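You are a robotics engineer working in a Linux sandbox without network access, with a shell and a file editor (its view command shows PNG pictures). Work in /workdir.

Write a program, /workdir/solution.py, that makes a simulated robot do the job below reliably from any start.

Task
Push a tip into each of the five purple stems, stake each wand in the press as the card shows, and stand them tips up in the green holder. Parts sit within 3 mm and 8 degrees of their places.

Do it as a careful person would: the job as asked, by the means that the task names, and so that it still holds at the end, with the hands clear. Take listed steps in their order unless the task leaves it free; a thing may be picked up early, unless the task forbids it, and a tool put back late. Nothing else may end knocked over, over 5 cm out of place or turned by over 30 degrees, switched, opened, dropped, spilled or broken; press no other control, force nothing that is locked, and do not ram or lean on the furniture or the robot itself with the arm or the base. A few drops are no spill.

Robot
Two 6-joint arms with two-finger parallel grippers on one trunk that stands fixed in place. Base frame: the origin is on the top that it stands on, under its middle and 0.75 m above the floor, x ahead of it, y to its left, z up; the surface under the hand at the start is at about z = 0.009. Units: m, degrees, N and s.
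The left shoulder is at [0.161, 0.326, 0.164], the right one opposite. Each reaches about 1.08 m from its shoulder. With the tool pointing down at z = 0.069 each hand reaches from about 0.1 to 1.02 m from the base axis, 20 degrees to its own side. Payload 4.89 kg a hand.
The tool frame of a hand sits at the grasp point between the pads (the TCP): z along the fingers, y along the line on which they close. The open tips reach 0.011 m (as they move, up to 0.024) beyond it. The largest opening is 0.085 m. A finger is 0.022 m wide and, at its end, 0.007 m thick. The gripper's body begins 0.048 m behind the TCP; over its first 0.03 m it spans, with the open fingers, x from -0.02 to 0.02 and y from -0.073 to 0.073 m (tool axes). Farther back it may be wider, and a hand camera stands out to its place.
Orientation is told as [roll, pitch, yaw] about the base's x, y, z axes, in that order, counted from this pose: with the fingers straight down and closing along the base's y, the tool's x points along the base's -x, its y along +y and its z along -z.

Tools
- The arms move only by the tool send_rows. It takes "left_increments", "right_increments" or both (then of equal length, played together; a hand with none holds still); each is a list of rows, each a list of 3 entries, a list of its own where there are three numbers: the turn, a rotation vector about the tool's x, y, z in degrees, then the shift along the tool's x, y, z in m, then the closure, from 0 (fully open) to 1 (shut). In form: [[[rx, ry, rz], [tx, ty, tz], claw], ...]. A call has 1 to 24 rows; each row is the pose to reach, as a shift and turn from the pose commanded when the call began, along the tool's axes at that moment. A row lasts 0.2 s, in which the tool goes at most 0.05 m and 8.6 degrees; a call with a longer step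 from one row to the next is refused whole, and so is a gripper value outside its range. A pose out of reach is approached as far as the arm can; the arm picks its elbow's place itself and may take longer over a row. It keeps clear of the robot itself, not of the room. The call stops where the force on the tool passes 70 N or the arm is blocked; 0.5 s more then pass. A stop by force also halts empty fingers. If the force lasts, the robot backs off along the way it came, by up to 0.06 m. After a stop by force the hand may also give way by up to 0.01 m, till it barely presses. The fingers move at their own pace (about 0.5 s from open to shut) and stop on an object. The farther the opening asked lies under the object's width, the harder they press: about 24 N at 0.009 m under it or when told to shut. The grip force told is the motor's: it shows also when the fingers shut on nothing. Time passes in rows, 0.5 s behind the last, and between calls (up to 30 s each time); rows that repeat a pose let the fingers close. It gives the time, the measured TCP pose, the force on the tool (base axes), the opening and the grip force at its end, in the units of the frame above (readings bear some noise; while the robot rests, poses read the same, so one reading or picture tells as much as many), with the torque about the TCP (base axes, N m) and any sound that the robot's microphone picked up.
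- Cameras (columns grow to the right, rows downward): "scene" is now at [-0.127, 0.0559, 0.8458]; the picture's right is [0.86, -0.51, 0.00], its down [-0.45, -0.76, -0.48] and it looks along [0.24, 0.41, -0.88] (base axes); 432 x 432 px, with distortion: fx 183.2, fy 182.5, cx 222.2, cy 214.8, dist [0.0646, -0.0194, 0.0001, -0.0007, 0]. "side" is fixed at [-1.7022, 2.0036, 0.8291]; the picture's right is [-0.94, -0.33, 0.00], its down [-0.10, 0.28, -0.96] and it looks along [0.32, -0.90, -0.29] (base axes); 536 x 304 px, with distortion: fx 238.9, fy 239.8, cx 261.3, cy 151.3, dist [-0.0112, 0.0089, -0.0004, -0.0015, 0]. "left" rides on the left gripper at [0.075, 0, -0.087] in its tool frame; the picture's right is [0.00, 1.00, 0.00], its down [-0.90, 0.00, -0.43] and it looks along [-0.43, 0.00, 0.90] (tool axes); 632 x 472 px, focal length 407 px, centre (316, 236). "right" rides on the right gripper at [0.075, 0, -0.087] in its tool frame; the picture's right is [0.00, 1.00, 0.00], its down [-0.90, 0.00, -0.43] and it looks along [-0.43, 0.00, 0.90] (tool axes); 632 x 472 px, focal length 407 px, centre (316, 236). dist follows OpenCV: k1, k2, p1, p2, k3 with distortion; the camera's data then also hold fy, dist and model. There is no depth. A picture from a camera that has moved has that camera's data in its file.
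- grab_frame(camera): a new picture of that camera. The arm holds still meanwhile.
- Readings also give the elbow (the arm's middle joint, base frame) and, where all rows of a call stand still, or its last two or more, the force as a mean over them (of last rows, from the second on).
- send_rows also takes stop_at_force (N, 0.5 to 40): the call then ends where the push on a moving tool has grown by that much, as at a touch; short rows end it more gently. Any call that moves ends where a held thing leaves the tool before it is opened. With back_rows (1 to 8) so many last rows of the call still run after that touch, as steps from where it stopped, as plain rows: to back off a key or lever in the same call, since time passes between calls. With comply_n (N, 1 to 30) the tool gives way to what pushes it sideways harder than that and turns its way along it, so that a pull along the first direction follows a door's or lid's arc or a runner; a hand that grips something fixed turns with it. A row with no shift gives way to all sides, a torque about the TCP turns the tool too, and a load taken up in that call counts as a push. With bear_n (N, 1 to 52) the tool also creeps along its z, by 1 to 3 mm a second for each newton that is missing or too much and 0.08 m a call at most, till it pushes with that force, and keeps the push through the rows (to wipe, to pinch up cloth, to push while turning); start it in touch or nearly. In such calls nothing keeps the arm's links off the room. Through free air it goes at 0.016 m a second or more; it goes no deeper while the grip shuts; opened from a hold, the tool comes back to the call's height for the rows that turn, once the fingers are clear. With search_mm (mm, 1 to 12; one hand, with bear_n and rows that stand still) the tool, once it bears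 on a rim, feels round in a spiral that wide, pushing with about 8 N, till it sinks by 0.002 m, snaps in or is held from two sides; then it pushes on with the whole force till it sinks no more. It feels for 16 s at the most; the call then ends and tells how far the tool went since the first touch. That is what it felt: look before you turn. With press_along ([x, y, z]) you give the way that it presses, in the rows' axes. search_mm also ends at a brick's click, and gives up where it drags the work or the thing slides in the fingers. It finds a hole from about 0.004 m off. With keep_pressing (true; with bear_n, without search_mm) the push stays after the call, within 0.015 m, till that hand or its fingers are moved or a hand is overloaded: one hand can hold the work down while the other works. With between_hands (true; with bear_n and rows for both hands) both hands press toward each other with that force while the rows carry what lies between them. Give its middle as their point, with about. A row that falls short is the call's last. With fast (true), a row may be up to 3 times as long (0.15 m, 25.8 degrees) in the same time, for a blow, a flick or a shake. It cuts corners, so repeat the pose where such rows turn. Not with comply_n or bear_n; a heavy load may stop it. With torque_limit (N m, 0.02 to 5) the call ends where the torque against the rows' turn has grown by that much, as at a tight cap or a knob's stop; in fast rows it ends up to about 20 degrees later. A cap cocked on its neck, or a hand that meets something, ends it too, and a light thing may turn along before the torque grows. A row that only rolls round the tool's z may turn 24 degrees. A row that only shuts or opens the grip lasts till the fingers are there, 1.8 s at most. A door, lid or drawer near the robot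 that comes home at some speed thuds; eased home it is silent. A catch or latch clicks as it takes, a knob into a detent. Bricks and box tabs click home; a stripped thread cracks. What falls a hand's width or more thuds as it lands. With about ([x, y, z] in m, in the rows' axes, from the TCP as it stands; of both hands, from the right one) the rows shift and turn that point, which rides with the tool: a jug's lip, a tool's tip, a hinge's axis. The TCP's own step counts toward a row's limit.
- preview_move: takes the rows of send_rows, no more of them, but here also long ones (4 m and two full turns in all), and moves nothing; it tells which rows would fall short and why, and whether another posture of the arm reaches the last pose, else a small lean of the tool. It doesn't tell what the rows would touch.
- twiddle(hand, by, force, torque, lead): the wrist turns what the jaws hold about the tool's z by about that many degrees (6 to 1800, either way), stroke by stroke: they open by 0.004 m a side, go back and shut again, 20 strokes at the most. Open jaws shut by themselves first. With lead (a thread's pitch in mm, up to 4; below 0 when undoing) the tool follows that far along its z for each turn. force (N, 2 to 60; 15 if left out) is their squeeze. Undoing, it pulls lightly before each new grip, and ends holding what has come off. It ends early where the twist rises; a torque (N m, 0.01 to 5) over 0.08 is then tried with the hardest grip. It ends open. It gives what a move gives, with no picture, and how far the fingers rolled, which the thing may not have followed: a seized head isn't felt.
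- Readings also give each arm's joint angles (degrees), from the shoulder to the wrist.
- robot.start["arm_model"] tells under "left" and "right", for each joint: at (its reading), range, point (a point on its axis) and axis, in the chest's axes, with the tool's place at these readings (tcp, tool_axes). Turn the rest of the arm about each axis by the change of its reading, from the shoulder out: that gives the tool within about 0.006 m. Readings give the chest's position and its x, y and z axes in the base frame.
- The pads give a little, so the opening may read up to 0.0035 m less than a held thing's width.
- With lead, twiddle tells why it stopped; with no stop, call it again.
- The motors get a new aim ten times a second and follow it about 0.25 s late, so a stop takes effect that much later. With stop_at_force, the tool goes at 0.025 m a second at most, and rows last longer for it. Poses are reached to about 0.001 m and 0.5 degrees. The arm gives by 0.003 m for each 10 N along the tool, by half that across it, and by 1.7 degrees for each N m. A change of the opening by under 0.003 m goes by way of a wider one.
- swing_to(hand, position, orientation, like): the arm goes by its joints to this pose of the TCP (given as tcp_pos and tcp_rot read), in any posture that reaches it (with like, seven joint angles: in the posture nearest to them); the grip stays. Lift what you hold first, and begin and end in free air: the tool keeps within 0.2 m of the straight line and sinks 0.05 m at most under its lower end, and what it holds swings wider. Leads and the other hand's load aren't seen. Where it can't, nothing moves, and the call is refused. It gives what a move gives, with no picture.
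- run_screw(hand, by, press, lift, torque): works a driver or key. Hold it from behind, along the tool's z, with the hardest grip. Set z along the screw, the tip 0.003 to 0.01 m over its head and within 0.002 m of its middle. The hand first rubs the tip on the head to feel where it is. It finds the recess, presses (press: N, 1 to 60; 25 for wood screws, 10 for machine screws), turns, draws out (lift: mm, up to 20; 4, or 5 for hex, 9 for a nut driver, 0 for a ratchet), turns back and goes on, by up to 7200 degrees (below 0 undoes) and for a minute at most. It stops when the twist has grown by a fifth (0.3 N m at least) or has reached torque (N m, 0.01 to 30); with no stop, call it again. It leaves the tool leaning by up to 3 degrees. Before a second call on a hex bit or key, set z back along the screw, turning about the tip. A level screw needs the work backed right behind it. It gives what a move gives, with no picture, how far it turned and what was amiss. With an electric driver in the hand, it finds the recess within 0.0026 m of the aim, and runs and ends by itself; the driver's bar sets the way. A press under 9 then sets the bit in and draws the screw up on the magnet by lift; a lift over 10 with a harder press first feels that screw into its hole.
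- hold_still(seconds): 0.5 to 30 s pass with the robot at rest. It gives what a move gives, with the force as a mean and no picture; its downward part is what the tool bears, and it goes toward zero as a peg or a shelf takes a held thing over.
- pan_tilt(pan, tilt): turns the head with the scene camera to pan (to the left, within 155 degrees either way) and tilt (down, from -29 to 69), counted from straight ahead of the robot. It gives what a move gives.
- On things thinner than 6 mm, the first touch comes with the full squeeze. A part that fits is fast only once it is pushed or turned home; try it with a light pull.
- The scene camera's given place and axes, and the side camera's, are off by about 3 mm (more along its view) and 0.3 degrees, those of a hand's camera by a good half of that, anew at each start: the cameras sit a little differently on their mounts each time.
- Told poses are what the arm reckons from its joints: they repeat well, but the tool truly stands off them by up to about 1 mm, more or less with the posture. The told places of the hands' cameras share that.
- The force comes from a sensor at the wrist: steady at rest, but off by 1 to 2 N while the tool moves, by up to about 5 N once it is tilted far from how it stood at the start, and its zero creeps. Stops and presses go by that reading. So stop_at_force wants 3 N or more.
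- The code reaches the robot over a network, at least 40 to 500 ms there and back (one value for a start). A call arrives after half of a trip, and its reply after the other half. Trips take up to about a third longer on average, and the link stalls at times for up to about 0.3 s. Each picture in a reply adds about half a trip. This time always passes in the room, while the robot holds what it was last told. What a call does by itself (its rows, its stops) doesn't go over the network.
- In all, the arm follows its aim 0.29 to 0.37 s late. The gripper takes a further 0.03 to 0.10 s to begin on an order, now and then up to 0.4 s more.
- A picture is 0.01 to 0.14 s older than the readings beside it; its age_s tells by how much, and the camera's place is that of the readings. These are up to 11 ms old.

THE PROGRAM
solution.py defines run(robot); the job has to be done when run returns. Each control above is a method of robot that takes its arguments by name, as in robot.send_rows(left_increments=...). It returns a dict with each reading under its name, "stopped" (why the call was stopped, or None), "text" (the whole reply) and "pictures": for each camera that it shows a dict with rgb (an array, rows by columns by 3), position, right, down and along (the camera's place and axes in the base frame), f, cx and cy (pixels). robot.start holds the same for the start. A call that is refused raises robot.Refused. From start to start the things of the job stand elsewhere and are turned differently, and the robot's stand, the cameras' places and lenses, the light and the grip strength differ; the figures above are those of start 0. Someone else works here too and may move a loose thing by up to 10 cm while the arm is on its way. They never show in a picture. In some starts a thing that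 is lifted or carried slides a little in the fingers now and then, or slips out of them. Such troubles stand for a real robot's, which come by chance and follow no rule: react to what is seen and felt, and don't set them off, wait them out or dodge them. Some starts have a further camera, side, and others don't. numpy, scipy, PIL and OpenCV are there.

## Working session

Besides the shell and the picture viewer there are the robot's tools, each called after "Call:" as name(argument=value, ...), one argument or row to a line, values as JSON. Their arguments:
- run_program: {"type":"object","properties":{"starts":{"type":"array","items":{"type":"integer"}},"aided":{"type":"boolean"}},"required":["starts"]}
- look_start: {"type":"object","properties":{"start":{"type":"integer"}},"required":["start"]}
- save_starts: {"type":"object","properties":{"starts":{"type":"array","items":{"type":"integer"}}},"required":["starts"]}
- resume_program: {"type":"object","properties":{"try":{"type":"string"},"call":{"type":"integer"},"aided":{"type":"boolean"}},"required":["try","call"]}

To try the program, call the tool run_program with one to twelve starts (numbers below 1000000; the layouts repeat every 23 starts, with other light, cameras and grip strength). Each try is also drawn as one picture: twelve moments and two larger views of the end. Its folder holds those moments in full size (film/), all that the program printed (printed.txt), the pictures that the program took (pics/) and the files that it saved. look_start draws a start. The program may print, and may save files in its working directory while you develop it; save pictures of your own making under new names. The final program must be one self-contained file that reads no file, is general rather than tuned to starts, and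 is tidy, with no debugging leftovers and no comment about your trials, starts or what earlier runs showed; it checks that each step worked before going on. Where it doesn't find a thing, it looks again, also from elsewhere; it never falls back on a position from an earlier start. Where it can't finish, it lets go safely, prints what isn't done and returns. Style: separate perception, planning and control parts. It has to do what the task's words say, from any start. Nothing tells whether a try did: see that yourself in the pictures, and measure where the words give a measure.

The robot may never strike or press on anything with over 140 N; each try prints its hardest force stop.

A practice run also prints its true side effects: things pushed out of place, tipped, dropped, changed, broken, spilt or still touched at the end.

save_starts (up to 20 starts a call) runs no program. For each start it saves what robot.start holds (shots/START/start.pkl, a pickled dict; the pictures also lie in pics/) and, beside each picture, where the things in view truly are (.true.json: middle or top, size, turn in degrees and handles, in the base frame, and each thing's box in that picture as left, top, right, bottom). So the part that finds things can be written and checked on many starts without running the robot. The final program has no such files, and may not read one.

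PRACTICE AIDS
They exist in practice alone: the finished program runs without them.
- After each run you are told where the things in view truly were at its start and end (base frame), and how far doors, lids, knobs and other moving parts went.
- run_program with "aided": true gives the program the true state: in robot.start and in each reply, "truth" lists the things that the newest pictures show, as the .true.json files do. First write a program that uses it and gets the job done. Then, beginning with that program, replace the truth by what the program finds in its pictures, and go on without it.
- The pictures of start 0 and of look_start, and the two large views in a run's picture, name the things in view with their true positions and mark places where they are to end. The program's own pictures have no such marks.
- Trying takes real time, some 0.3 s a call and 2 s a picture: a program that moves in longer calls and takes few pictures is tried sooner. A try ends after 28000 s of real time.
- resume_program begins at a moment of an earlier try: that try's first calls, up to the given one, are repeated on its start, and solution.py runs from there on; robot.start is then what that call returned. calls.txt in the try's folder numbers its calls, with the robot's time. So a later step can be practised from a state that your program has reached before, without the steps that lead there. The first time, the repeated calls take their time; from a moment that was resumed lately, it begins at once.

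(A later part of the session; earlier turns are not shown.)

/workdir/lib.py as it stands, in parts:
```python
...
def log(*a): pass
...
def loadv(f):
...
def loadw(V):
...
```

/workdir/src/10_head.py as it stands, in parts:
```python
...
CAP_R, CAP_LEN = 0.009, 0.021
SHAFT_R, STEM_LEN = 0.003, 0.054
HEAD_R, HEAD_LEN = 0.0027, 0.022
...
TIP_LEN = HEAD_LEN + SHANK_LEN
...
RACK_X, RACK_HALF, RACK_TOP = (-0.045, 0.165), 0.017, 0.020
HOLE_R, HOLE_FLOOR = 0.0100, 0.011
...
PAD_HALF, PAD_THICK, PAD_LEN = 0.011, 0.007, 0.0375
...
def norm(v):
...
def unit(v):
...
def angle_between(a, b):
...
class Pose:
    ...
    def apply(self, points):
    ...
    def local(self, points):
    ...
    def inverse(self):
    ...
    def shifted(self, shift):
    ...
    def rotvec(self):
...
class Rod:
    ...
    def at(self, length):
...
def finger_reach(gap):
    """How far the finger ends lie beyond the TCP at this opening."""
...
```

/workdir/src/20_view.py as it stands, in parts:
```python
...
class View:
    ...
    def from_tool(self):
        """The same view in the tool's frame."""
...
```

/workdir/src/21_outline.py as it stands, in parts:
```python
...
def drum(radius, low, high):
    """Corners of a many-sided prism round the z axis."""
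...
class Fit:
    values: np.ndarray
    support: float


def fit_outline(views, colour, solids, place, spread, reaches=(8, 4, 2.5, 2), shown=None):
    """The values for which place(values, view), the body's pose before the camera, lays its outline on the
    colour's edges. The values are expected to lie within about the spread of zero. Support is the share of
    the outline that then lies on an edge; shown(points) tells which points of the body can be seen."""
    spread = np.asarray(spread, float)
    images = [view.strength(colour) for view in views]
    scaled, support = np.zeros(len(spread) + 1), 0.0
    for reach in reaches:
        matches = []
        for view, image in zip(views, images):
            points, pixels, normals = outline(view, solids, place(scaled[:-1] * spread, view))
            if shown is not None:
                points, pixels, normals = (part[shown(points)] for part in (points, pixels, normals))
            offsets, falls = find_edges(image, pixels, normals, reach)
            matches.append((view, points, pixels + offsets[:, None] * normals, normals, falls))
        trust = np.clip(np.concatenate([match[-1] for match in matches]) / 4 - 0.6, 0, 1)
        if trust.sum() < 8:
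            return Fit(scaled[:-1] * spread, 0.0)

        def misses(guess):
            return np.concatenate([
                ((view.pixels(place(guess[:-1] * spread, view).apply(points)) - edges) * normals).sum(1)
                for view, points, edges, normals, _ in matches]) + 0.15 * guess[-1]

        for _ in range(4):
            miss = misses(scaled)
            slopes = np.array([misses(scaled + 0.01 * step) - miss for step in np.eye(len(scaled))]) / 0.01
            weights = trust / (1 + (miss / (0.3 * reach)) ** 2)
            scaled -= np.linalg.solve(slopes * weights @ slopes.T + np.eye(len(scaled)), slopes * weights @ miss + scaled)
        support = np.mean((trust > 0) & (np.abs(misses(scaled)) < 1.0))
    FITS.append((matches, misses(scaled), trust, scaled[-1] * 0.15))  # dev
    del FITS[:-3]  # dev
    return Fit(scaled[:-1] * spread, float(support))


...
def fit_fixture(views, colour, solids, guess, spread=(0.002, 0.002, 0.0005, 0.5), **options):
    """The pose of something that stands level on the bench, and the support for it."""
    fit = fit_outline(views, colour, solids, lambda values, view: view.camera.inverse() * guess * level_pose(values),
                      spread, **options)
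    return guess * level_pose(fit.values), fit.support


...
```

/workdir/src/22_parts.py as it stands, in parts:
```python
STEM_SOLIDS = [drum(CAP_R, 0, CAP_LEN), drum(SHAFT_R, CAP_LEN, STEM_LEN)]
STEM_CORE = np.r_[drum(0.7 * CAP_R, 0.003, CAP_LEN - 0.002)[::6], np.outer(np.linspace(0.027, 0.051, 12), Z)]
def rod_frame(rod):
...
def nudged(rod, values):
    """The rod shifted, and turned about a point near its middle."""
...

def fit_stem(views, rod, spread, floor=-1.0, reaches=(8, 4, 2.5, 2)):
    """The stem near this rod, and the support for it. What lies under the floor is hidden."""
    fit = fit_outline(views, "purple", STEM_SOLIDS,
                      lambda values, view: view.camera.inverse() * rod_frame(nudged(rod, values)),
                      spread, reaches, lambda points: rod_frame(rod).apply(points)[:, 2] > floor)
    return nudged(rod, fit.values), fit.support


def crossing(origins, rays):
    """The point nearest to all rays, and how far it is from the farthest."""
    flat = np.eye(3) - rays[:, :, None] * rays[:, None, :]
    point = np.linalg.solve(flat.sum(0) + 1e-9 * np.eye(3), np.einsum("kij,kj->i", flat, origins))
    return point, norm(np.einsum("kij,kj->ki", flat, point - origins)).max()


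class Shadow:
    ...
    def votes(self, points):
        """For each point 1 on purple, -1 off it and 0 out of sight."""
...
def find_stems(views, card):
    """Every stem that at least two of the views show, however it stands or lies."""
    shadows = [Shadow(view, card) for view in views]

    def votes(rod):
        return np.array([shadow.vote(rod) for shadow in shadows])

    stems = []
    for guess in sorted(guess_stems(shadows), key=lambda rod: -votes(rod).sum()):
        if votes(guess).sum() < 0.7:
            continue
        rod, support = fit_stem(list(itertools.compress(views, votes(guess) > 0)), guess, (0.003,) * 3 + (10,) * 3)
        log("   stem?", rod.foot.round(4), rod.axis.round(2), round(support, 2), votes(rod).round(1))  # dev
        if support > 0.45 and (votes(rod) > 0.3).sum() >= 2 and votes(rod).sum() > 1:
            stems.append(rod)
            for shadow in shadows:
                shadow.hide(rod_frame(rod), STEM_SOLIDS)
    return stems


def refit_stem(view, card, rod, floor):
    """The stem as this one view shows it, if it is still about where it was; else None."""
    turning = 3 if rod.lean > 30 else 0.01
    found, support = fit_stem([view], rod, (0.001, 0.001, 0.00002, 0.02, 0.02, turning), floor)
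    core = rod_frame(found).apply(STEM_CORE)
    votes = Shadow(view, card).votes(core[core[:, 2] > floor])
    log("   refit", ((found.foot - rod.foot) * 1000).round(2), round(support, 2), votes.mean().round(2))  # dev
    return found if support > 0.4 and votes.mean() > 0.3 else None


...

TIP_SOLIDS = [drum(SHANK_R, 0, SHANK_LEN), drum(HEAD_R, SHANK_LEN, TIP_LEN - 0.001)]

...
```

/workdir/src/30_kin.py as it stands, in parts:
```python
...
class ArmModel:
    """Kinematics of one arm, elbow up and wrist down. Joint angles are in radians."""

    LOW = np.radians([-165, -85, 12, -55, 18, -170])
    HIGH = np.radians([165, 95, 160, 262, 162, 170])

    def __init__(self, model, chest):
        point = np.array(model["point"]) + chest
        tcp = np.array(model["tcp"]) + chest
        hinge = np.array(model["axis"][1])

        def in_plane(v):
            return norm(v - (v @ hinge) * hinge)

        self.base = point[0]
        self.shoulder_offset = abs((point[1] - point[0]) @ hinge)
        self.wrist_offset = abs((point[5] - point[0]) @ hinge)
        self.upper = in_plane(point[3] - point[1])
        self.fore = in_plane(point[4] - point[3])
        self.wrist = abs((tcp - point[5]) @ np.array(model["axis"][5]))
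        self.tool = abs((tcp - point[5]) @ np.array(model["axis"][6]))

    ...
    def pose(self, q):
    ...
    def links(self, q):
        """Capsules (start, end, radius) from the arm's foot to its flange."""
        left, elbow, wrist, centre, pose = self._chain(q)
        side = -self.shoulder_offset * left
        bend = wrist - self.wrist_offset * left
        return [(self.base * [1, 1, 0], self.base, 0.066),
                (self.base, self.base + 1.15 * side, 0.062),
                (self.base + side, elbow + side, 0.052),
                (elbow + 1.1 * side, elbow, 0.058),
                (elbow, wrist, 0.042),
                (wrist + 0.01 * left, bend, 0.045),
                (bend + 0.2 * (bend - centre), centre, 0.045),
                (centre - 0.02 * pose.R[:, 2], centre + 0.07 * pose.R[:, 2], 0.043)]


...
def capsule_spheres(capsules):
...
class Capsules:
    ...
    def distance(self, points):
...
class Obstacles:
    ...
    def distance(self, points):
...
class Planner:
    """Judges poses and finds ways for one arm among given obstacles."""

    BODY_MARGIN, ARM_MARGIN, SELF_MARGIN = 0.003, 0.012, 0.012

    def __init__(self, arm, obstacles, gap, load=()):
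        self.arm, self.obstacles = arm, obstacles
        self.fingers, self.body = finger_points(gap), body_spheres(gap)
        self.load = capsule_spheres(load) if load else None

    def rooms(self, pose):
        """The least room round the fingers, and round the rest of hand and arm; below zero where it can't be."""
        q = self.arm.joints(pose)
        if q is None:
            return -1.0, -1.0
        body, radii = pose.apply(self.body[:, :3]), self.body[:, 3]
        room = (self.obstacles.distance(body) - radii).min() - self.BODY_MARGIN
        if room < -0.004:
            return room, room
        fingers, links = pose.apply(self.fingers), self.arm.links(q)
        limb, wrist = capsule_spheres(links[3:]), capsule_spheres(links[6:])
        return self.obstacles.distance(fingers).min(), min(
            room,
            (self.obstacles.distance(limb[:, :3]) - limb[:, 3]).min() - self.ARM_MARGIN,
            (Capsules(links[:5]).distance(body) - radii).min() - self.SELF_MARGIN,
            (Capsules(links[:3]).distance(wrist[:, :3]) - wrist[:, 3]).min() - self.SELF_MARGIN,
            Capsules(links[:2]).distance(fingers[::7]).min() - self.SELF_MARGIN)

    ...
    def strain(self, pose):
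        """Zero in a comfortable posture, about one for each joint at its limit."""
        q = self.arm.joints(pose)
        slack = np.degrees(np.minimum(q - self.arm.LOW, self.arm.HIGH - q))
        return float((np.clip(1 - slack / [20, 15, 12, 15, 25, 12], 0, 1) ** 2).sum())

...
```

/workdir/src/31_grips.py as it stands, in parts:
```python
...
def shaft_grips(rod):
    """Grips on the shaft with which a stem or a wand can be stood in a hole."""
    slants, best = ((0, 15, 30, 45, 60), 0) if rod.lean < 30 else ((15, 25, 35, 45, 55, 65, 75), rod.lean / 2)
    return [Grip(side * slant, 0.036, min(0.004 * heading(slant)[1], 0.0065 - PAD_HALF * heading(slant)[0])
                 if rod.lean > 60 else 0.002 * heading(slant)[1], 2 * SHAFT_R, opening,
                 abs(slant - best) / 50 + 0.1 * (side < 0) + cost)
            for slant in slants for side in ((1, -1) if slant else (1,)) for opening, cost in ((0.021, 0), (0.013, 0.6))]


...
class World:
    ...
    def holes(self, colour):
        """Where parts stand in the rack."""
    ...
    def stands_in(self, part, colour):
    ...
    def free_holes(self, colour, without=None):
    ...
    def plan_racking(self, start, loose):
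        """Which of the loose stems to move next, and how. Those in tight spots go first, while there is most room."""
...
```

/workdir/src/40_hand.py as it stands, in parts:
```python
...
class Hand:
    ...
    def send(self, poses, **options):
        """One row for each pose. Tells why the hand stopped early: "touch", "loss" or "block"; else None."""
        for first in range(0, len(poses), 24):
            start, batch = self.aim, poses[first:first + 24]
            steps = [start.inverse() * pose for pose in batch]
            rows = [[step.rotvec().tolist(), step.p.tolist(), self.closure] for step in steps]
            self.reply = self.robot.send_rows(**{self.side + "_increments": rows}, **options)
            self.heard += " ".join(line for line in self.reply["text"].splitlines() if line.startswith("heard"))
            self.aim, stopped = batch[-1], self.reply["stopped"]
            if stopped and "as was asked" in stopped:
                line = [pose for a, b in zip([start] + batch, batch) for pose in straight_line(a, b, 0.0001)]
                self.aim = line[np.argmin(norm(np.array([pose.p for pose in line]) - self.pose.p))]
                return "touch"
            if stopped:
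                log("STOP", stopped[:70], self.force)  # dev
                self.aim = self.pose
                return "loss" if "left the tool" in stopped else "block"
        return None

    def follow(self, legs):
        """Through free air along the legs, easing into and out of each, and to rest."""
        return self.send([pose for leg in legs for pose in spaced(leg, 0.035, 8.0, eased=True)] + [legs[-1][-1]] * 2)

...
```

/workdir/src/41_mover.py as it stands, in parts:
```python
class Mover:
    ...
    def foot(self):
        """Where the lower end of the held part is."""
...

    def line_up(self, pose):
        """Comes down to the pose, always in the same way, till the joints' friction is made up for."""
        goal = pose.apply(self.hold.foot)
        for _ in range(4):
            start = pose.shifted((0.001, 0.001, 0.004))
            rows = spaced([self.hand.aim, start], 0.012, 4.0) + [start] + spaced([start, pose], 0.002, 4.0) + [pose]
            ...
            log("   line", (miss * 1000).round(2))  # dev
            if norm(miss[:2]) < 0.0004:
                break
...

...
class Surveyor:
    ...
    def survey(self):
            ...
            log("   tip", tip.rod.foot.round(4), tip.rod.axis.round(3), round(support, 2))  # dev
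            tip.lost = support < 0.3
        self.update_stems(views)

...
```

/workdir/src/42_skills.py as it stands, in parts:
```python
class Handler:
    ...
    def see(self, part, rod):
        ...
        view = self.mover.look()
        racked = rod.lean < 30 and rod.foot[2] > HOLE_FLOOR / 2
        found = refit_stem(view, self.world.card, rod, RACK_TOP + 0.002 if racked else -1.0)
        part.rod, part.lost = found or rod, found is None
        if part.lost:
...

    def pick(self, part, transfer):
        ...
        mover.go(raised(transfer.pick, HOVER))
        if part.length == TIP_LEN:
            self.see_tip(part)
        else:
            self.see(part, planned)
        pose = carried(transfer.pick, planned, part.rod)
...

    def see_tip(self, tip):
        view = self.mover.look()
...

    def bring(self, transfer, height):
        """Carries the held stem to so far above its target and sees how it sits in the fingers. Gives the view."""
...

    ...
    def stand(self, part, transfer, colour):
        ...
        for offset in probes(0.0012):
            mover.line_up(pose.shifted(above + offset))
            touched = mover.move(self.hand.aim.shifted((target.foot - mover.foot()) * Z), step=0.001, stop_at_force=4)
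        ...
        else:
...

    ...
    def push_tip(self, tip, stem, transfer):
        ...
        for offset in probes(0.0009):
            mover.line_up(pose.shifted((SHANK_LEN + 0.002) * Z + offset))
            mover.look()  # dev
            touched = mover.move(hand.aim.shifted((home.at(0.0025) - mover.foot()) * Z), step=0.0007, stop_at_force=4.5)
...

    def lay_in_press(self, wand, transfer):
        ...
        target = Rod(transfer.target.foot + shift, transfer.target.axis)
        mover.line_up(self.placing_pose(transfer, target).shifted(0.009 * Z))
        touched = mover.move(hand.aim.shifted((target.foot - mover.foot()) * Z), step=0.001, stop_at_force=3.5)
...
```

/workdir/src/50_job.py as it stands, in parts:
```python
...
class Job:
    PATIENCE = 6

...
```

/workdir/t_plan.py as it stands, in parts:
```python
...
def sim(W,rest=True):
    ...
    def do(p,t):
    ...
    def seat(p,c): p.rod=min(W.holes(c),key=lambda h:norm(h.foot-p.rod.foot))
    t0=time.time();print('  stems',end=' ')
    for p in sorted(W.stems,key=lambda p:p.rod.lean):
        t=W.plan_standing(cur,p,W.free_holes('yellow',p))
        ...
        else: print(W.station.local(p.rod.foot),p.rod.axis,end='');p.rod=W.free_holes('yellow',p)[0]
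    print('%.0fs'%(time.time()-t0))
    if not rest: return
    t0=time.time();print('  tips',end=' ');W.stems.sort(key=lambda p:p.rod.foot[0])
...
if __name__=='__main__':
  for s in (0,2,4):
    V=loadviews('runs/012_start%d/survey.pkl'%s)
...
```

```bash
cd /workdir && cat > ed.py <<'E'
def sub(f,*pairs):
    f='/workdir/src/'+f;s=open(f).read()
    for a,b in zip(pairs[::2],pairs[1::2]):
        assert a in s,(f,a[:60]);s=s.replace(a,b)
    open(f,'w').write(s)
def cut(f,a,b,new):
    f='/workdir/src/'+f;s=open(f).read();i=s.index(a);j=s.index(b,i+1) if b else len(s)
    open(f,'w').write(s[:i]+new+s[j:])
E
python3 - <<'E'
from ed import *
sub('10_head.py',"SHAFT_R, STEM_LEN = 0.003, 0.054","SHAFT_R, STEM_LEN = 0.00275, 0.054")
sub('30_kin.py',"[165, 95, 160, 262, 162, 170]","[165, 95, 157.5, 262, 162, 172]","18, -170]","18, -172]",
"BODY_MARGIN, ARM_MARGIN, SELF_MARGIN = 0.003, 0.012, 0.012","BODY_MARGIN, ARM_MARGIN = 0.003, 0.012",
"self.base, 0.066)","self.base - 0.09 * Z, 0.074)","1.15 * side","1.03 * side","elbow + side, 0.052","elbow + side, 0.050",
"        self.base = point[0]\n","        self.base = point[0]\n        self.guard = 0.024  # the room that the robot keeps between the hand and the arm's foot\n",
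'''            (Capsules(links[:5]).distance(body) - radii).min() - self.SELF_MARGIN,
            (Capsules(links[:3]).distance(wrist[:, :3]) - wrist[:, 3]).min() - self.SELF_MARGIN,
            Capsules(links[:2]).distance(fingers[::7]).min() - self.SELF_MARGIN)''','''            (Capsules(links[3:5]).distance(body) - radii).min() - self.ARM_MARGIN,
            (Capsules(links[:3]).distance(body) - radii).min() - self.arm.guard,
            Capsules(links[:2]).distance(fingers[::7]).min() - self.arm.guard)''',
"limb, wrist = capsule_spheres(links[3:]), capsule_spheres(links[6:])","limb = capsule_spheres(links[3:])",
"[20, 15, 12, 15, 25, 12]","[20, 15, 8, 15, 25, 12]")
sub('31_grips.py',"+ 0.1 * (side < 0) + cost","+ 0.2 * (side > 0 and slant > 20) + cost")
sub('40_hand.py','''            if stopped:
                log("STOP", stopped[:70], self.force)  # dev
                self.aim = self.pose
                return "loss" if "left the tool" in stopped else "block"
''','''            if stopped or "out of reach" in self.reply["text"] or norm(self.pose.p - self.aim.p) > 0.008:
                log("STOP", stopped, self.force, self.pose.p - self.aim.p, [k for k in self.reply["text"].splitlines() if "reach" in k])  # dev
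                self.aim = self.pose
                return "loss" if "left the tool" in (stopped or "") else "block"
''','''    def follow(''','''    def falls_short(self, poses):
        """Whether the robot would keep the hand from one of these poses because of its own body."""
        steps = [self.aim.inverse() * pose for pose in poses]
        rows = [[step.rotvec().tolist(), step.p.tolist(), self.closure] for step in steps]
        return "meet the robot" in self.robot.preview_move(**{self.side + "_increments": rows})["text"]

    def follow(''')
sub('21_outline.py','''    values: np.ndarray
    support: float
''','''    """The fitted values, the points of the body's outline that were looked for, and which lie on an edge."""
    values: np.ndarray
    points: np.ndarray
    matched: np.ndarray

    def support(self, low=-np.inf, high=np.inf, unseen=0.0):
        """The matched share of the outline between two heights of the body."""
        some = self.matched[(self.points[:, 2] >= low) & (self.points[:, 2] <= high)]
        return float(some.mean()) if len(some) > 3 else unseen
''','''of zero. Support is the share of
    the outline that then lies on an edge; shown(points) tells which points of the body can be seen."""''','''of zero.
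    shown(points) tells which points of the body can be seen."""''',
"    scaled, support = np.zeros(len(spread) + 1), 0.0\n","    scaled = np.zeros(len(spread) + 1)\n",
"return Fit(scaled[:-1] * spread, 0.0)","return Fit(scaled[:-1] * spread, np.concatenate([match[1] for match in matches]), trust > 1)",
"        support = np.mean((trust > 0) & (np.abs(misses(scaled)) < 1.0))\n","",
"return Fit(scaled[:-1] * spread, float(support))","return Fit(scaled[:-1] * spread, np.concatenate([match[1] for match in matches]),\n               (trust > 0) & (np.abs(misses(scaled)) < 1.3))",
"/ 4 - 0.6, 0, 1)","/ 4 - 0.4, 0, 1)",
"fit.support\n","fit.support()\n")
sub('22_parts.py',"[drum(CAP_R, 0, CAP_LEN), drum(SHAFT_R, CAP_LEN, STEM_LEN)]","[drum(CAP_R, 0.0003, CAP_LEN), drum(SHAFT_R, CAP_LEN, STEM_LEN - 0.0003)]",
'''"""The stem near this rod, and the support for it. What lies under the floor is hidden."""''','''"""The stem near this rod, and its fit. shown(points) tells which places can be seen."""''',
"def fit_stem(views, rod, spread, floor=-1.0, reaches","def fit_stem(views, rod, spread, shown, reaches",
'''spread, reaches, lambda points: rod_frame(rod).apply(points)[:, 2] > floor)
    return nudged(rod, fit.values), fit.support''','''spread, reaches, lambda points: shown(rod_frame(rod).apply(points)))
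    return nudged(rod, fit.values), fit''',
"fit.values), fit.support\n","fit.values), fit.support()\n",
'''        rod, support = fit_stem(list(itertools.compress(views, votes(guess) > 0)), guess, (0.003,) * 3 + (10,) * 3)
''','''        showing = list(itertools.compress(views, votes(guess) > 0))
        rod, _ = fit_stem(showing, guess, (0.003,) * 3 + (10,) * 3, clear_of_floor(guess), (8, 4))
        rod, fit = fit_stem(showing, rod, (0.003,) * 3 + (10,) * 3, clear_of_floor(rod), (6, 3, 2))
        support = fit.support()
''','def crossing','''def clear_of_floor(rod):
    """Tells which points of a stem are neither down in a rack's hole nor in the shade at its foot."""
    floor = RACK_TOP + 0.002 if rod.lean < 45 and rod.foot[2] > HOLE_FLOOR / 2 else 0.002
    return lambda points: points[:, 2] > floor


def crossing''')
cut('22_parts.py','def refit_stem','TIP_SOLIDS','''def refit_stem(view, rod):
    """The stem as this one view shows it, if it is still within a few millimetres of the rod; else None."""
    sight = unit(rod.at(CAP_LEN) - view.camera.p)
    sideways = unit(np.cross(sight, Z))
    ways = np.array([sideways, np.cross(sideways, sight if rod.lean > 30 or sight[2] > -0.7 else Z)])

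    def moved(values):
        return nudged(rod, np.r_[values[:2] @ ways, values[2] * Z])

    fit = fit_outline([view], "purple", STEM_SOLIDS, lambda values, _: view.camera.inverse() * rod_frame(moved(values)),
                      (0.001, 0.001, 2), shown=lambda points: clear_of_floor(rod)(rod_frame(rod).apply(points)))
    supports = fit.support(), fit.support(CAP_LEN + 0.001, unseen=1), fit.support(STEM_LEN - 0.001, unseen=1)
    log("   refit", ((moved(fit.values).foot - rod.foot) * 1000).round(2), np.round(supports, 2), len(fit.points))  # dev
    return moved(fit.values) if min(supports) > 0.35 else None


def fit_held_stem(view, hold):
    """Where the stem is between the fingers, in the tool's frame, or None if it isn't to be seen there."""
    view = view.from_tool()

    def lit(points):
        return (np.abs(points[:, 0]) > PAD_HALF + 0.001) | (points[:, 2] > finger_reach(view.gap) + 0.001)

    found, fit = fit_stem([view], hold, (0.0001, 0.0005, 0.0001, 0.3, 0.1, 0.3), lit, (5, 3, 2))
    log("   held", ((found.foot - hold.foot) * 1000).round(2), round(angle_between(found.axis, hold.axis), 1), round(fit.support(), 2), len(fit.points))  # dev
    return found if fit.support() > 0.7 else hold


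''')
sub('42_skills.py','''        racked = rod.lean < 30 and rod.foot[2] > HOLE_FLOOR / 2
        found = refit_stem(view, self.world.card, rod, RACK_TOP + 0.002 if racked else -1.0)
''','''        found = refit_stem(view, rod)
''','''        if part.length == TIP_LEN:
            self.see_tip(part)
        else:
''','''        if part.length != TIP_LEN:
''',"line_up(pose.shifted(above + offset))","line_up(pose.shifted(above + offset), 0.0007)","* Z + offset))\n            mover.look","* Z + offset), 0.0005)\n            mover.look",
"shifted(0.009 * Z))","shifted(0.009 * Z), 0.0007)")
cut('42_skills.py','    def see_tip','    def bring','')
sub('41_mover.py',"line_up(self, pose)","line_up(self, pose, tolerance)","< 0.0004","< tolerance","tip.lost = support < 0.3","tip.lost = support < 0.1")
sub('50_job.py',"PATIENCE = 6","PATIENCE = 2")
E
sed -i 's/for s in (0,2,4):/for s in (0,2,4):/' t_plan.py
python3 - <<'E'
s=open('/workdir/t_plan.py').read()
a=s.index("    for p in sorted(W.stems");b=s.index("    print('%.0fs'%(time.time()-t0))\n    if not")
s=s[:a]+'''    for _ in range(9):
        loose=[p for p in W.stems if not W.stands_in(p,'yellow')]
        if not loose: break
        p,t=W.plan_racking(cur,loose)
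        if t and t.target.lean>45: print('FREE',end=':');do(p,t);continue
        do(p,t)
        if t: seat(p,'yellow')
        else: print(W.station.local(p.rod.foot),p.rod.axis,end='');p.rod=W.free_holes('yellow',p)[0]
'''+s[b:]
open('/workdir/t_plan.py','w').write(s)
E
python3 t_plan.py; python3 - <<'E'
from ov import *
import lib;lib.log=lambda *a:print(*a,end='')
fs=sorted(glob.glob('runs/013_start0/v*.pkl'))
for f in fs[6:32]:
    V=loadv(f)
    if V.gap>0.08: continue
    print(f[-7:-4],end='')
    if V.hold is not None and V.d['length']>0.05: fit_held_stem(V,V.hold)
    else:
        W=loadw(V);p=min(W.stems,key=lambda p:norm((p.rod.at(0.03)-V.tool.apply(0.024*Z))[:2]))
        r=min(W.holes('yellow'),key=lambda h:norm(h.foot-p.rod.foot)) if p.lost else p.rod
        g=refit_stem(V,r);t=min([t for t in V.truth if t['name']=='purple stem'],key=lambda t:norm(t['centre']-r.at(0.027)),default=None)
        if t: print(' true',((t['centre']-r.at(0.027))*1000).round(1),t['tilt'],g is not None,end='')
    print()
E
```

```text
0 5
  stems s-45/c0.7/h0 s0/c0.1/h1 s0/c0.1/h2 s0/c0.1/h3 s0/c0.1/h4 3s
  tips s0/c0.0/h4 s0/c0.0/h3 s0/c0.0/h2 s0/c0.1/h1 s0/c0.1/h0 2s
  wands s65/c1.3/h-1 s60/c0.8/h0 | s65/c1.2/h-1 s60/c0.8/h1 | s65/c1.2/h-1 s60/c0.8/h2 | s65/c1.2/h-1 s55/c1.4/h3 | s65/c1.2/h-1 s45/c1.5/h4 | 5s
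2 5
  stems s45/c0.9/h0 s15/c0.4/h1 s0/c0.3/h2 s-55/c1.0/h3 NONE [-0.07    0.2747  0.009 ] [-0.9545 -0.2982  0.0032]11s
  tips s0/c0.1/h4 s0/c0.1/h3 s15/c0.5/h2 s15/c0.5/h1 s30/c1.0/h0 1s
  wands s65/c1.2/h-1 s60/c0.9/h0 | s65/c1.3/h-1 s60/c0.9/h1 | s65/c1.3/h-1 s55/c1.5/h2 | s65/c1.3/h-1 NOWAY1 NOWAY2 s50/c1.5/h3 | s60/c1.4/h-1 s50/c1.6/h4 NOWAY2 | 5s
4 5
  stems s15/c0.7/h0 s0/c0.1/h1 s0/c0.0/h2 s0/c0.1/h3 s0/c0.0/h4 2s
  tips s0/c0.0/h4 s0/c0.1/h3 s0/c0.1/h2 s0/c0.1/h1 s0/c0.1/h0 2s
  wands s65/c1.2/h-1 s60/c0.8/h0 | s65/c1.2/h-1 s60/c0.8/h1 | s65/c1.2/h-1 s60/c0.8/h2 | s65/c1.2/h-1 s55/c1.6/h3 | s65/c1.3/h-1 s50/c1.8/h4 | 4s
021   refit [-0.33 -0.21 -0.71] [1. 1. 1.] 84 true [ 0.1 -0.4  0. ] 90 True
028   held [0.05 0.   0.02] 0.0 0.44 18
033   refit [-2.42 -0.24  0.  ] [0.48 1.   1.  ] 29 true [-17.9  -1.1  -6.8] 75 True
043   refit [ 0.23 -0.31  0.11] [1. 1. 1.] 119 true [0.4 0.2 0.5] 75 True
049   held [0.13 0.1  0.06] 0.0 0.97 110
056   refit [-0.02  0.33  0.13] [1. 1. 1.] 82 true [ 0.1 -0.1  0.2] 0 True
058   refit [-0.06 -0.02  0.  ] [0.89 1.   1.  ] 53 true [-0.2 -0.2  0.6] 0 True
064   held [-0.   -0.03 -0.01] 0.1 0.94 48
072   refit [1.54 0.38 0.  ] [0.61 1.   1.  ] 46 true [-10.9  -5.1   2.2] 32 True
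074   refit [0.12 0.05 0.  ] [0.85 0.86 1.  ] 53 true [ 0.1 -0.2  0. ] 0 True
080   held [0.12 0.01 0.05] 0.0 0.91 47
085   refit [ 1.09 -1.06  0.  ] [0.65 1.   1.  ] 46 true [-10.9  10.9  -0.8] 47 True
087   refit [ 0.38 -0.27  0.  ] [0.96 1.   1.  ] 53 true [-0.1 -0.1 -0.6] 0 True
093   held [0.11 0.02 0.05] 0.0 0.96 45
101   refit [ 0.15 -0.41  0.  ] [1. 1. 1.] 45 true [ 0.1 -0.1  0.2] 0 True
103   refit [ 0.36 -0.42  0.  ] [0.94 1.   1.  ] 51 true [-0.  -0.1 -0.1] 0 True
109   held [-0.01  0.12 -0.  ] 0.0 0.93 46
117   refit [-0.07  0.34  0.  ] [1. 1. 1.] 25 true [ 0.1 -0.2  0.2] 0 True
120   refit [ 0.39 -0.51  0.  ] [1. 1. 1.] 57 true [ 0.1 -0.5  0.2] 0 True
126   refit [ 0.23 -0.34  0.  ] [0.98 0.95 1.  ] 44 true [ 0.1 -0.5  0.2] 0 True
128   refit [-0.3 -0.1  0. ] [0.86 0.75 0.6 ] 51 true [-0.2 -0.3  0.2] 0 True
134   refit [ 0.24 -0.19  0.  ] [0.37 0.21 0.15] 57 true [-12.5  -5.5   2.2] 32 False
140   refit [ 1.15 -2.55  0.  ] [0.25 0.11 0.  ] 44 true [-12.5  -5.5   2.2] 32 False
```

```bash
cd /workdir && ls && wc -l src/* && cat build.py dev.py
```

```text
build.py
dev.py
ed.py
exp_ctl.py
geo.py
lg.sh
lib.py
lib0.py
mont.py
ov.py
pics
runs
shots
solution.py
src
start0
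sv.py
t_plan.py
t_self.py
t_self2.py
v
views.pkl
x.py
x_survey.py
  199 src/10_head.py
   95 src/20_view.py
  168 src/21_outline.py
  180 src/22_parts.py
  303 src/30_kin.py
  210 src/31_grips.py
   85 src/40_hand.py
  159 src/41_mover.py
  172 src/42_skills.py
  137 src/50_job.py
 1708 total
import sys,glob
src=''.join(open(f).read() for f in sorted(glob.glob('/workdir/src/*.py')))
if len(sys.argv)>1:
    src+=''.join('\n'+open(f).read() for f in sys.argv[1:])
else:
    src=''.join(l for l in src.splitlines(True) if not l.rstrip().endswith('# dev'))
    src=src.rstrip()+'\n'
open('/workdir/solution.py','w').write(src);compile(src,'solution.py','exec');print(src.count('\n'),'lines')
import pickle,time,traceback
np.set_printoptions(suppress=True)
_LOG=open('log.txt','w');_N=[0];_R=[None]
def log(*a):
    print('%6.1f'%(_R[0].clock if _R[0] else 0),*a,file=_LOG,flush=True)
class _Tap:
    def __init__(s,robot): s.r=robot;s.start=robot.start;s.Refused=robot.Refused;s.truth=None;s.clock=0;s.n=0
    def __getattr__(s,k):
        f=getattr(s.r,k)
        def call(**kw):
            r=f(**kw);s.n+=1;s.clock=r.get('clock',s.clock)
            if k=='grab_frame': s.truth=r.get('truth')
            if 'heard' in r['text'] and 'thud' in r['text']: log('THUD')
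            return r
        return call
def record(mover,picture,view):
    tap=_R[0];w=mover.world;R=lambda r:None if r is None else (r.foot,r.axis)
    d=dict(picture={k:v for k,v in picture.items() if k!='rgb'},png=cv2.imencode('.png',picture['rgb'])[1],tool=(view.tool.p,view.tool.R),gap=view.gap,mount=(mover.mount.p,mover.mount.R),truth=tap.truth,hold=R(mover.hold),
      length=mover.part and mover.part.length,station=(w.station.p,w.station.R),card=(w.card.p,w.card.R),body=w.body,
      stems=[(R(p.rod),p.length,p.staked,p.lost) for p in w.stems],tips=[(R(p.rod),p.length,False,p.lost) for p in w.tips])
    pickle.dump(d,open('v%03d.pkl'%tap.n,'wb'))
    o=''
    if tap.truth:
        if mover.part:
            tip=mover.part.length==TIP_LEN;c=mover.hold.moved(view.tool).at(0.014 if tip else 0.027)
            ts=[t for t in tap.truth if t['name']==('doe foot tip' if tip else 'purple stem')]
            if ts:
                t=min(ts,key=lambda t:norm(t['centre']-c));e=(t['centre']-c)*1000
                if norm(e)<25: o+=' TRUE held off %s tilt %s/%.0f%s'%(e.round(1),t.get('tilt'),mover.hold.moved(view.tool).lean,' SLIDE' if norm(e)>2 else '')
        o+=''.join(' %s=%s'%(t['name'][:5],t['now']) for t in tap.truth if t.get('moves')=='slides' and t['now']>0.0005)
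    log('  view',tap.n,o)
_run=run
def run(robot):
    import builtins
    _R[0]=_Tap(robot);p=builtins.print
    def pr(*a,**k):
        p(*a,**k)
        if 'file' not in k: log('PRINT',*a)
    globals()['print']=pr
    try: _run(_R[0])
    except Exception: log(traceback.format_exc());raise
```

```bash
cd /workdir && cat src/10_head.py src/20_view.py
```

```text
"""Tip, stake and rack five lip-gloss wands.

Parts: dimensions, geometry, perception, planning, control, the job.
Lengths are in metres; angles are in degrees unless they are joint angles.
"""
import contextlib
import copy
import itertools
from dataclasses import dataclass

import cv2
import numpy as np
from scipy import ndimage
from scipy.optimize import linear_sum_assignment
from scipy.spatial.transform import Rotation

# ======================================================================
# Dimensions
# ======================================================================

X, Y, Z = np.eye(3)
WANDS = 5

# A stem is a cap with a hollow shaft; a tip is a head on a shank.
CAP_R, CAP_LEN = 0.009, 0.021
SHAFT_R, STEM_LEN = 0.00275, 0.054
HEAD_R, HEAD_LEN = 0.0027, 0.022
SHANK_R, SHANK_LEN = 0.0012, 0.006
TIP_LEN = HEAD_LEN + SHANK_LEN
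WAND_LEN = STEM_LEN + HEAD_LEN

# The station in its own frame: origin on the bench under the anvil, x toward the stop.
RACK_Y = {"yellow": 0.285, "black": 0.355, "green": -0.285}
HOLE_X = -0.024 + 0.042 * np.arange(WANDS)
RACK_X, RACK_HALF, RACK_TOP = (-0.045, 0.165), 0.017, 0.020
HOLE_R, HOLE_FLOOR = 0.0100, 0.011
ANVIL_HALF, ANVIL_TOP = (0.009, 0.040), 0.051
GROOVE_Y, GROOVE_Z = 0.0155, 0.046
STOP_X, STOP_HALF, STOP_TOP = 0.026, 0.022, 0.065
TRIGGER_X, TRIGGER_Y, TRIGGER_TOP = (-0.049, -0.025), (-0.021, 0.027), 0.037
BENCH_EDGE = 0.43
CARD_FOOT, CARD_HALF, CARD_RISE = (0.25, 0.225), 0.18, (0.137, 0.238)
CARD_LINE = (0.008, 0.164, 0.0245)  # the left end of its red line, from the middle of its foot

# Boxes are (x0, x1, y0, y1, z0, z1); tubes are (radius, points).
PRESS_BOXES = [
    (-0.062, 0.124, -0.160, 0.160, 0, 0.010),
    (-ANVIL_HALF[0], ANVIL_HALF[0], -ANVIL_HALF[1], ANVIL_HALF[1], 0, ANVIL_TOP),
    (STOP_X, STOP_X + 0.005, -STOP_HALF, STOP_HALF, 0, STOP_TOP),
    (STOP_X, 0.110, -0.020, 0.020, 0, 0.022),
    (*TRIGGER_X, *TRIGGER_Y, 0, TRIGGER_TOP),
    (0.168, 0.248, -0.035, 0.035, 0, 0.042),
]
MIRRORED_BOXES = [
    (-0.032, 0.032, 0.080, 0.104, 0, 0.078),
    (-0.058, 0.058, 0.080, 0.104, 0, 0.028),
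    (-0.024, 0.024, 0.104, 0.155, 0.02, 0.071),
    (-0.013, 0.013, 0.155, 0.205, 0.033, 0.059),
    (-0.047, 0.021, 0.215, 0.221, 0, 0.068),
    (-0.047, -0.041, 0.135, 0.221, 0, 0.068),
]
MIRRORED_TUBES = [
    (0.006, [(0, 0.070, GROOVE_Z), (0, 0.080, GROOVE_Z)]),
    (0.001, [(0, 0.040, GROOVE_Z), (0, 0.070, GROOVE_Z)]),
    (0.005, [(0, 0.218, GROOVE_Z), (0, 0.223, GROOVE_Z)]),
    (0.009, [(0.019, 0.115, 0.07), (0.019, 0.115, 0.102)]),
    (0.009, [(0.019, 0.146, 0.07), (0.019, 0.146, 0.102)]),
    (0.006, [(0.019, 0.146, 0.080), (0.057, 0.171, 0.085), (0.093, 0.171, 0.087), (0.126, 0.162, 0.078),
             (0.150, 0.143, 0.067), (0.176, 0.100, 0.050), (0.191, 0.065, 0.036), (0.197, 0.035, 0.026)]),
    (0.006, [(0.019, 0.115, 0.080), (0.056, 0.140, 0.084), (0.078, 0.142, 0.088), (0.107, 0.137, 0.085),
             (0.132, 0.127, 0.074), (0.151, 0.103, 0.059), (0.167, 0.071, 0.040), (0.177, 0.035, 0.026)]),
]
ROOM_BOXES = [
    (-0.45, 0.45, -2.0, 0.6, -0.1, 0),
    (0.37, 0.60, -2.0, 2.0, 0, 2.0),
    (0.20, 0.30, -0.225, -0.175, 0, 0.052),
    (-0.09, 0.23, -1.2, -0.32, 0, 0.030),
    (-0.07, 0.18, -1.2, -0.48, 0, 0.090),
    (0.20, 0.40, -1.2, -0.47, 0, 0.300),
]

# The gripper.
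FULL_GAP = 0.085
PAD_HALF, PAD_THICK, PAD_LEN = 0.011, 0.007, 0.0375
TOOL_DOWN = np.diag([-1.0, 1.0, -1.0])


# ======================================================================
# Geometry
# ======================================================================

def norm(v):
    return np.linalg.norm(v, axis=-1)


def unit(v):
    v = np.asarray(v, float)
    return v / np.maximum(norm(v), 1e-12)[..., None]


def lattice(*ranges):
    return np.array(list(itertools.product(*ranges)), float)


def heading(angle):
    return np.array([np.cos(np.radians(angle)), np.sin(np.radians(angle)), 0.0])


def turn(axis, angle):
    return Rotation.from_rotvec(unit(axis) * np.radians(angle)).as_matrix()


def angle_between(a, b):
    return np.degrees(np.arccos(np.clip(unit(a) @ unit(b), -1, 1)))


def across(axis):
    """Two unit vectors square to the axis and to each other; the first is level unless the axis is upright."""
    first = unit(np.cross(axis, X) if abs(axis[2]) > 0.9 else np.cross(Z, axis))
    return first, np.cross(axis, first)


@dataclass(frozen=True, eq=False)
class Pose:
    p: np.ndarray
    R: np.ndarray

    def apply(self, points):
        return np.asarray(points, float) @ self.R.T + self.p

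    def local(self, points):
        return (np.asarray(points, float) - self.p) @ self.R

    def inverse(self):
        return Pose(-self.p @ self.R, self.R.T)

    def __mul__(self, other):
        return Pose(self.apply(other.p), self.R @ other.R)

    def shifted(self, shift):
        return Pose(self.p + shift, self.R)

    def rotvec(self):
        return Rotation.from_matrix(self.R).as_rotvec(degrees=True)

    @staticmethod
    def of(numbers):
        """From a shift and a rotation vector."""
        return Pose(np.array(numbers[:3], float), Rotation.from_rotvec(numbers[3:], degrees=True).as_matrix())


def between(start, goal, share):
    twist = Rotation.from_rotvec(share * (start.inverse() * goal).rotvec(), degrees=True)
    return Pose(start.p + share * (goal.p - start.p), start.R @ twist.as_matrix())


def straight_line(start, goal, step=0.006):
    return [between(start, goal, share) for share in np.linspace(0, 1, 2 + int(norm(goal.p - start.p) / step))]


@dataclass(frozen=True, eq=False)
class Rod:
    """Where a stem, a tip or a wand is: the middle of its lower end, and the way it points."""
    foot: np.ndarray
    axis: np.ndarray

    def at(self, length):
        return self.foot + np.multiply.outer(length, self.axis)

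    def moved(self, pose):
        return Rod(pose.apply(self.foot), pose.R @ self.axis)

    @property
    def lean(self):
        return angle_between(self.axis, Z)


CAMERA_MOUNT = Pose(np.array([0.075, 0.0, -0.087]), turn(Y, -25.5) @ turn(Z, 90))


def finger_reach(gap):
    """How far the finger ends lie beyond the TCP at this opening."""
    return np.sqrt(0.0575 ** 2 - (gap / 2 - 0.0057) ** 2) - 0.033


def segment_distance(points, starts, ends):
    """Distances from n points to m segments, n by m."""
    along = ends - starts
    offset = points[:, None] - starts
    share = np.clip((offset * along).sum(-1) / np.maximum((along * along).sum(-1), 1e-12), 0, 1)
    return norm(offset - share[..., None] * along)


def box_distance(points, boxes):
    """Signed distances from n points to m upright boxes, n by m."""
    out = np.maximum(boxes[:, 0::2] - points[:, None], points[:, None] - boxes[:, 1::2])
    return norm(np.maximum(out, 0)) + np.minimum(out.max(-1), 0)


# ======================================================================
# Perception
# ======================================================================

class View:
    """One picture and where it was taken from; for the hand's camera also the tool's pose and opening."""

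    OPPONENTS = {"purple": (0.45, -1, 0.55), "yellow": (0.5, 0.5, -1), "green": (-0.6, 1, -0.4),
                 "black": (-0.3, -0.5, -0.2)}

    def __init__(self, picture, tool=None, gap=FULL_GAP):
        self.rgb = np.asarray(picture["rgb"])
        self.size = np.array(self.rgb.shape[1::-1])
        axes = np.c_[picture["right"], picture["down"], picture["along"]]
        self.camera = Pose(np.array(picture["position"], float), Rotation.from_matrix(axes).as_matrix())
        self.focal = np.array([picture["f"], picture.get("fy", picture["f"])])
        self.centre = np.array([picture["cx"], picture["cy"]]) - 0.5
        self.distortion = np.array(picture.get("dist", np.zeros(5)), float)
        self.tool, self.gap = tool, gap
        pixels = self.rgb[::4, ::4].reshape(-1, 3).astype(np.float32) + 1
        pale = pixels[(pixels.min(1) > 0.6 * pixels.max(1)) & (pixels.min(1) > 50) & (pixels.max(1) < 250)]
        self.gains = np.median(pale[:, 1:2] / pale, axis=0) if len(pale) else np.ones(3, np.float32)

    def from_tool(self):
        """The same view in the tool's frame."""
        view = copy.copy(self)
        view.tool, view.camera = Pose.of(np.zeros(6)), self.tool.inverse() * self.camera
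        return view

    def balanced(self):
        return cv2.GaussianBlur(self.rgb * self.gains, (0, 0), 0.7)

    def strength(self, colour):
        """How much of the colour each pixel has, on a scale that mixes evenly across an edge."""
        if colour == "white":
            return self.balanced().min(-1)
        return self.balanced() @ np.float32(self.OPPONENTS[colour])

    def mask(self, colour):
        red, green, blue = np.moveaxis(self.balanced(), -1, 0)
        lead, share = {"purple": (np.minimum(1.6 * (red - green), blue - green), 0.028),
                       "yellow": (np.minimum(red, green) - blue, 0.16),
                       "green": (green - np.maximum(red, blue), 0.08),
                       "red": (red - green - 1.5 * np.abs(green - blue), 0.05)}[colour]
        return lead > share * (red + green + blue) + 3.5

    def pixels(self, seen):
        """Where points given in the camera's frame lie in a picture without distortion."""
        return self.centre + self.focal * seen[..., :2] / np.maximum(seen[..., 2:], 1e-3)

    def project(self, points):
        return self.pixels(self.camera.local(points))

    def rays(self, pixels):
        flat = ((np.asarray(pixels, float) - self.centre) / self.focal).reshape(-1, 1, 2)
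        flat = cv2.undistortPoints(flat, np.eye(3), self.distortion)[:, 0]
        return unit(np.c_[flat, np.ones(len(flat))] @ self.camera.R.T)

    def on_level(self, pixels, height):
        rays = self.rays(pixels)
        return self.camera.p + rays * ((height - self.camera.p[2]) / np.minimum(rays[:, 2:], -1e-3))


def blobs(mask, least):
    """The pixels (column, row) of each patch that has at least so many."""
    labels, _ = ndimage.label(mask)
    patches = [np.argwhere(labels[box] == k)[:, ::-1] + (box[1].start, box[0].start)
               for k, box in enumerate(ndimage.find_objects(labels), 1)]
    return [patch for patch in patches if len(patch) >= least]


def sight_station(views):
    """The station's rough pose from the longest green and yellow bars on the bench, or None."""
    bars = {}
    for view, colour in itertools.product(views, ("green", "yellow")):
        for patch in blobs(ndimage.binary_closing(view.mask(colour), iterations=2), 40):
            points = view.on_level(patch, 0.7 * RACK_TOP)
            along = np.linalg.eigh(np.cov(points.T))[1][:, -1]
            along *= np.sign(along[0])
            axes = np.c_[along, np.cross(Z, along), Z]
            low, high = np.percentile(points @ axes, [1, 99], axis=0)
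            length, width = (high - low)[:2]
            if 0.10 < length < 0.25 and 0.02 < width < min(0.065, length / 2.5) and norm(points[0]) < 1.2:
                bars.setdefault(colour, []).append((abs(length - np.ptp(RACK_X)), axes @ (low + high) / 2, along))
    best = {colour: min(found, key=lambda bar: bar[0]) for colour, found in bars.items()}
    if not best:
        return None
    colour = min(best, key=lambda name: best[name][0])
    _, middle, along = best[colour]
    if len(best) == 2 and max(bar[0] for bar in best.values()) < 0.02:
        along = unit(np.cross(best["yellow"][1] - best["green"][1], Z))
    axes = np.c_[along, np.cross(Z, along), Z]
    return Pose((middle - axes @ (np.mean(RACK_X), RACK_Y[colour], 0)) * (1, 1, 0), axes)
```

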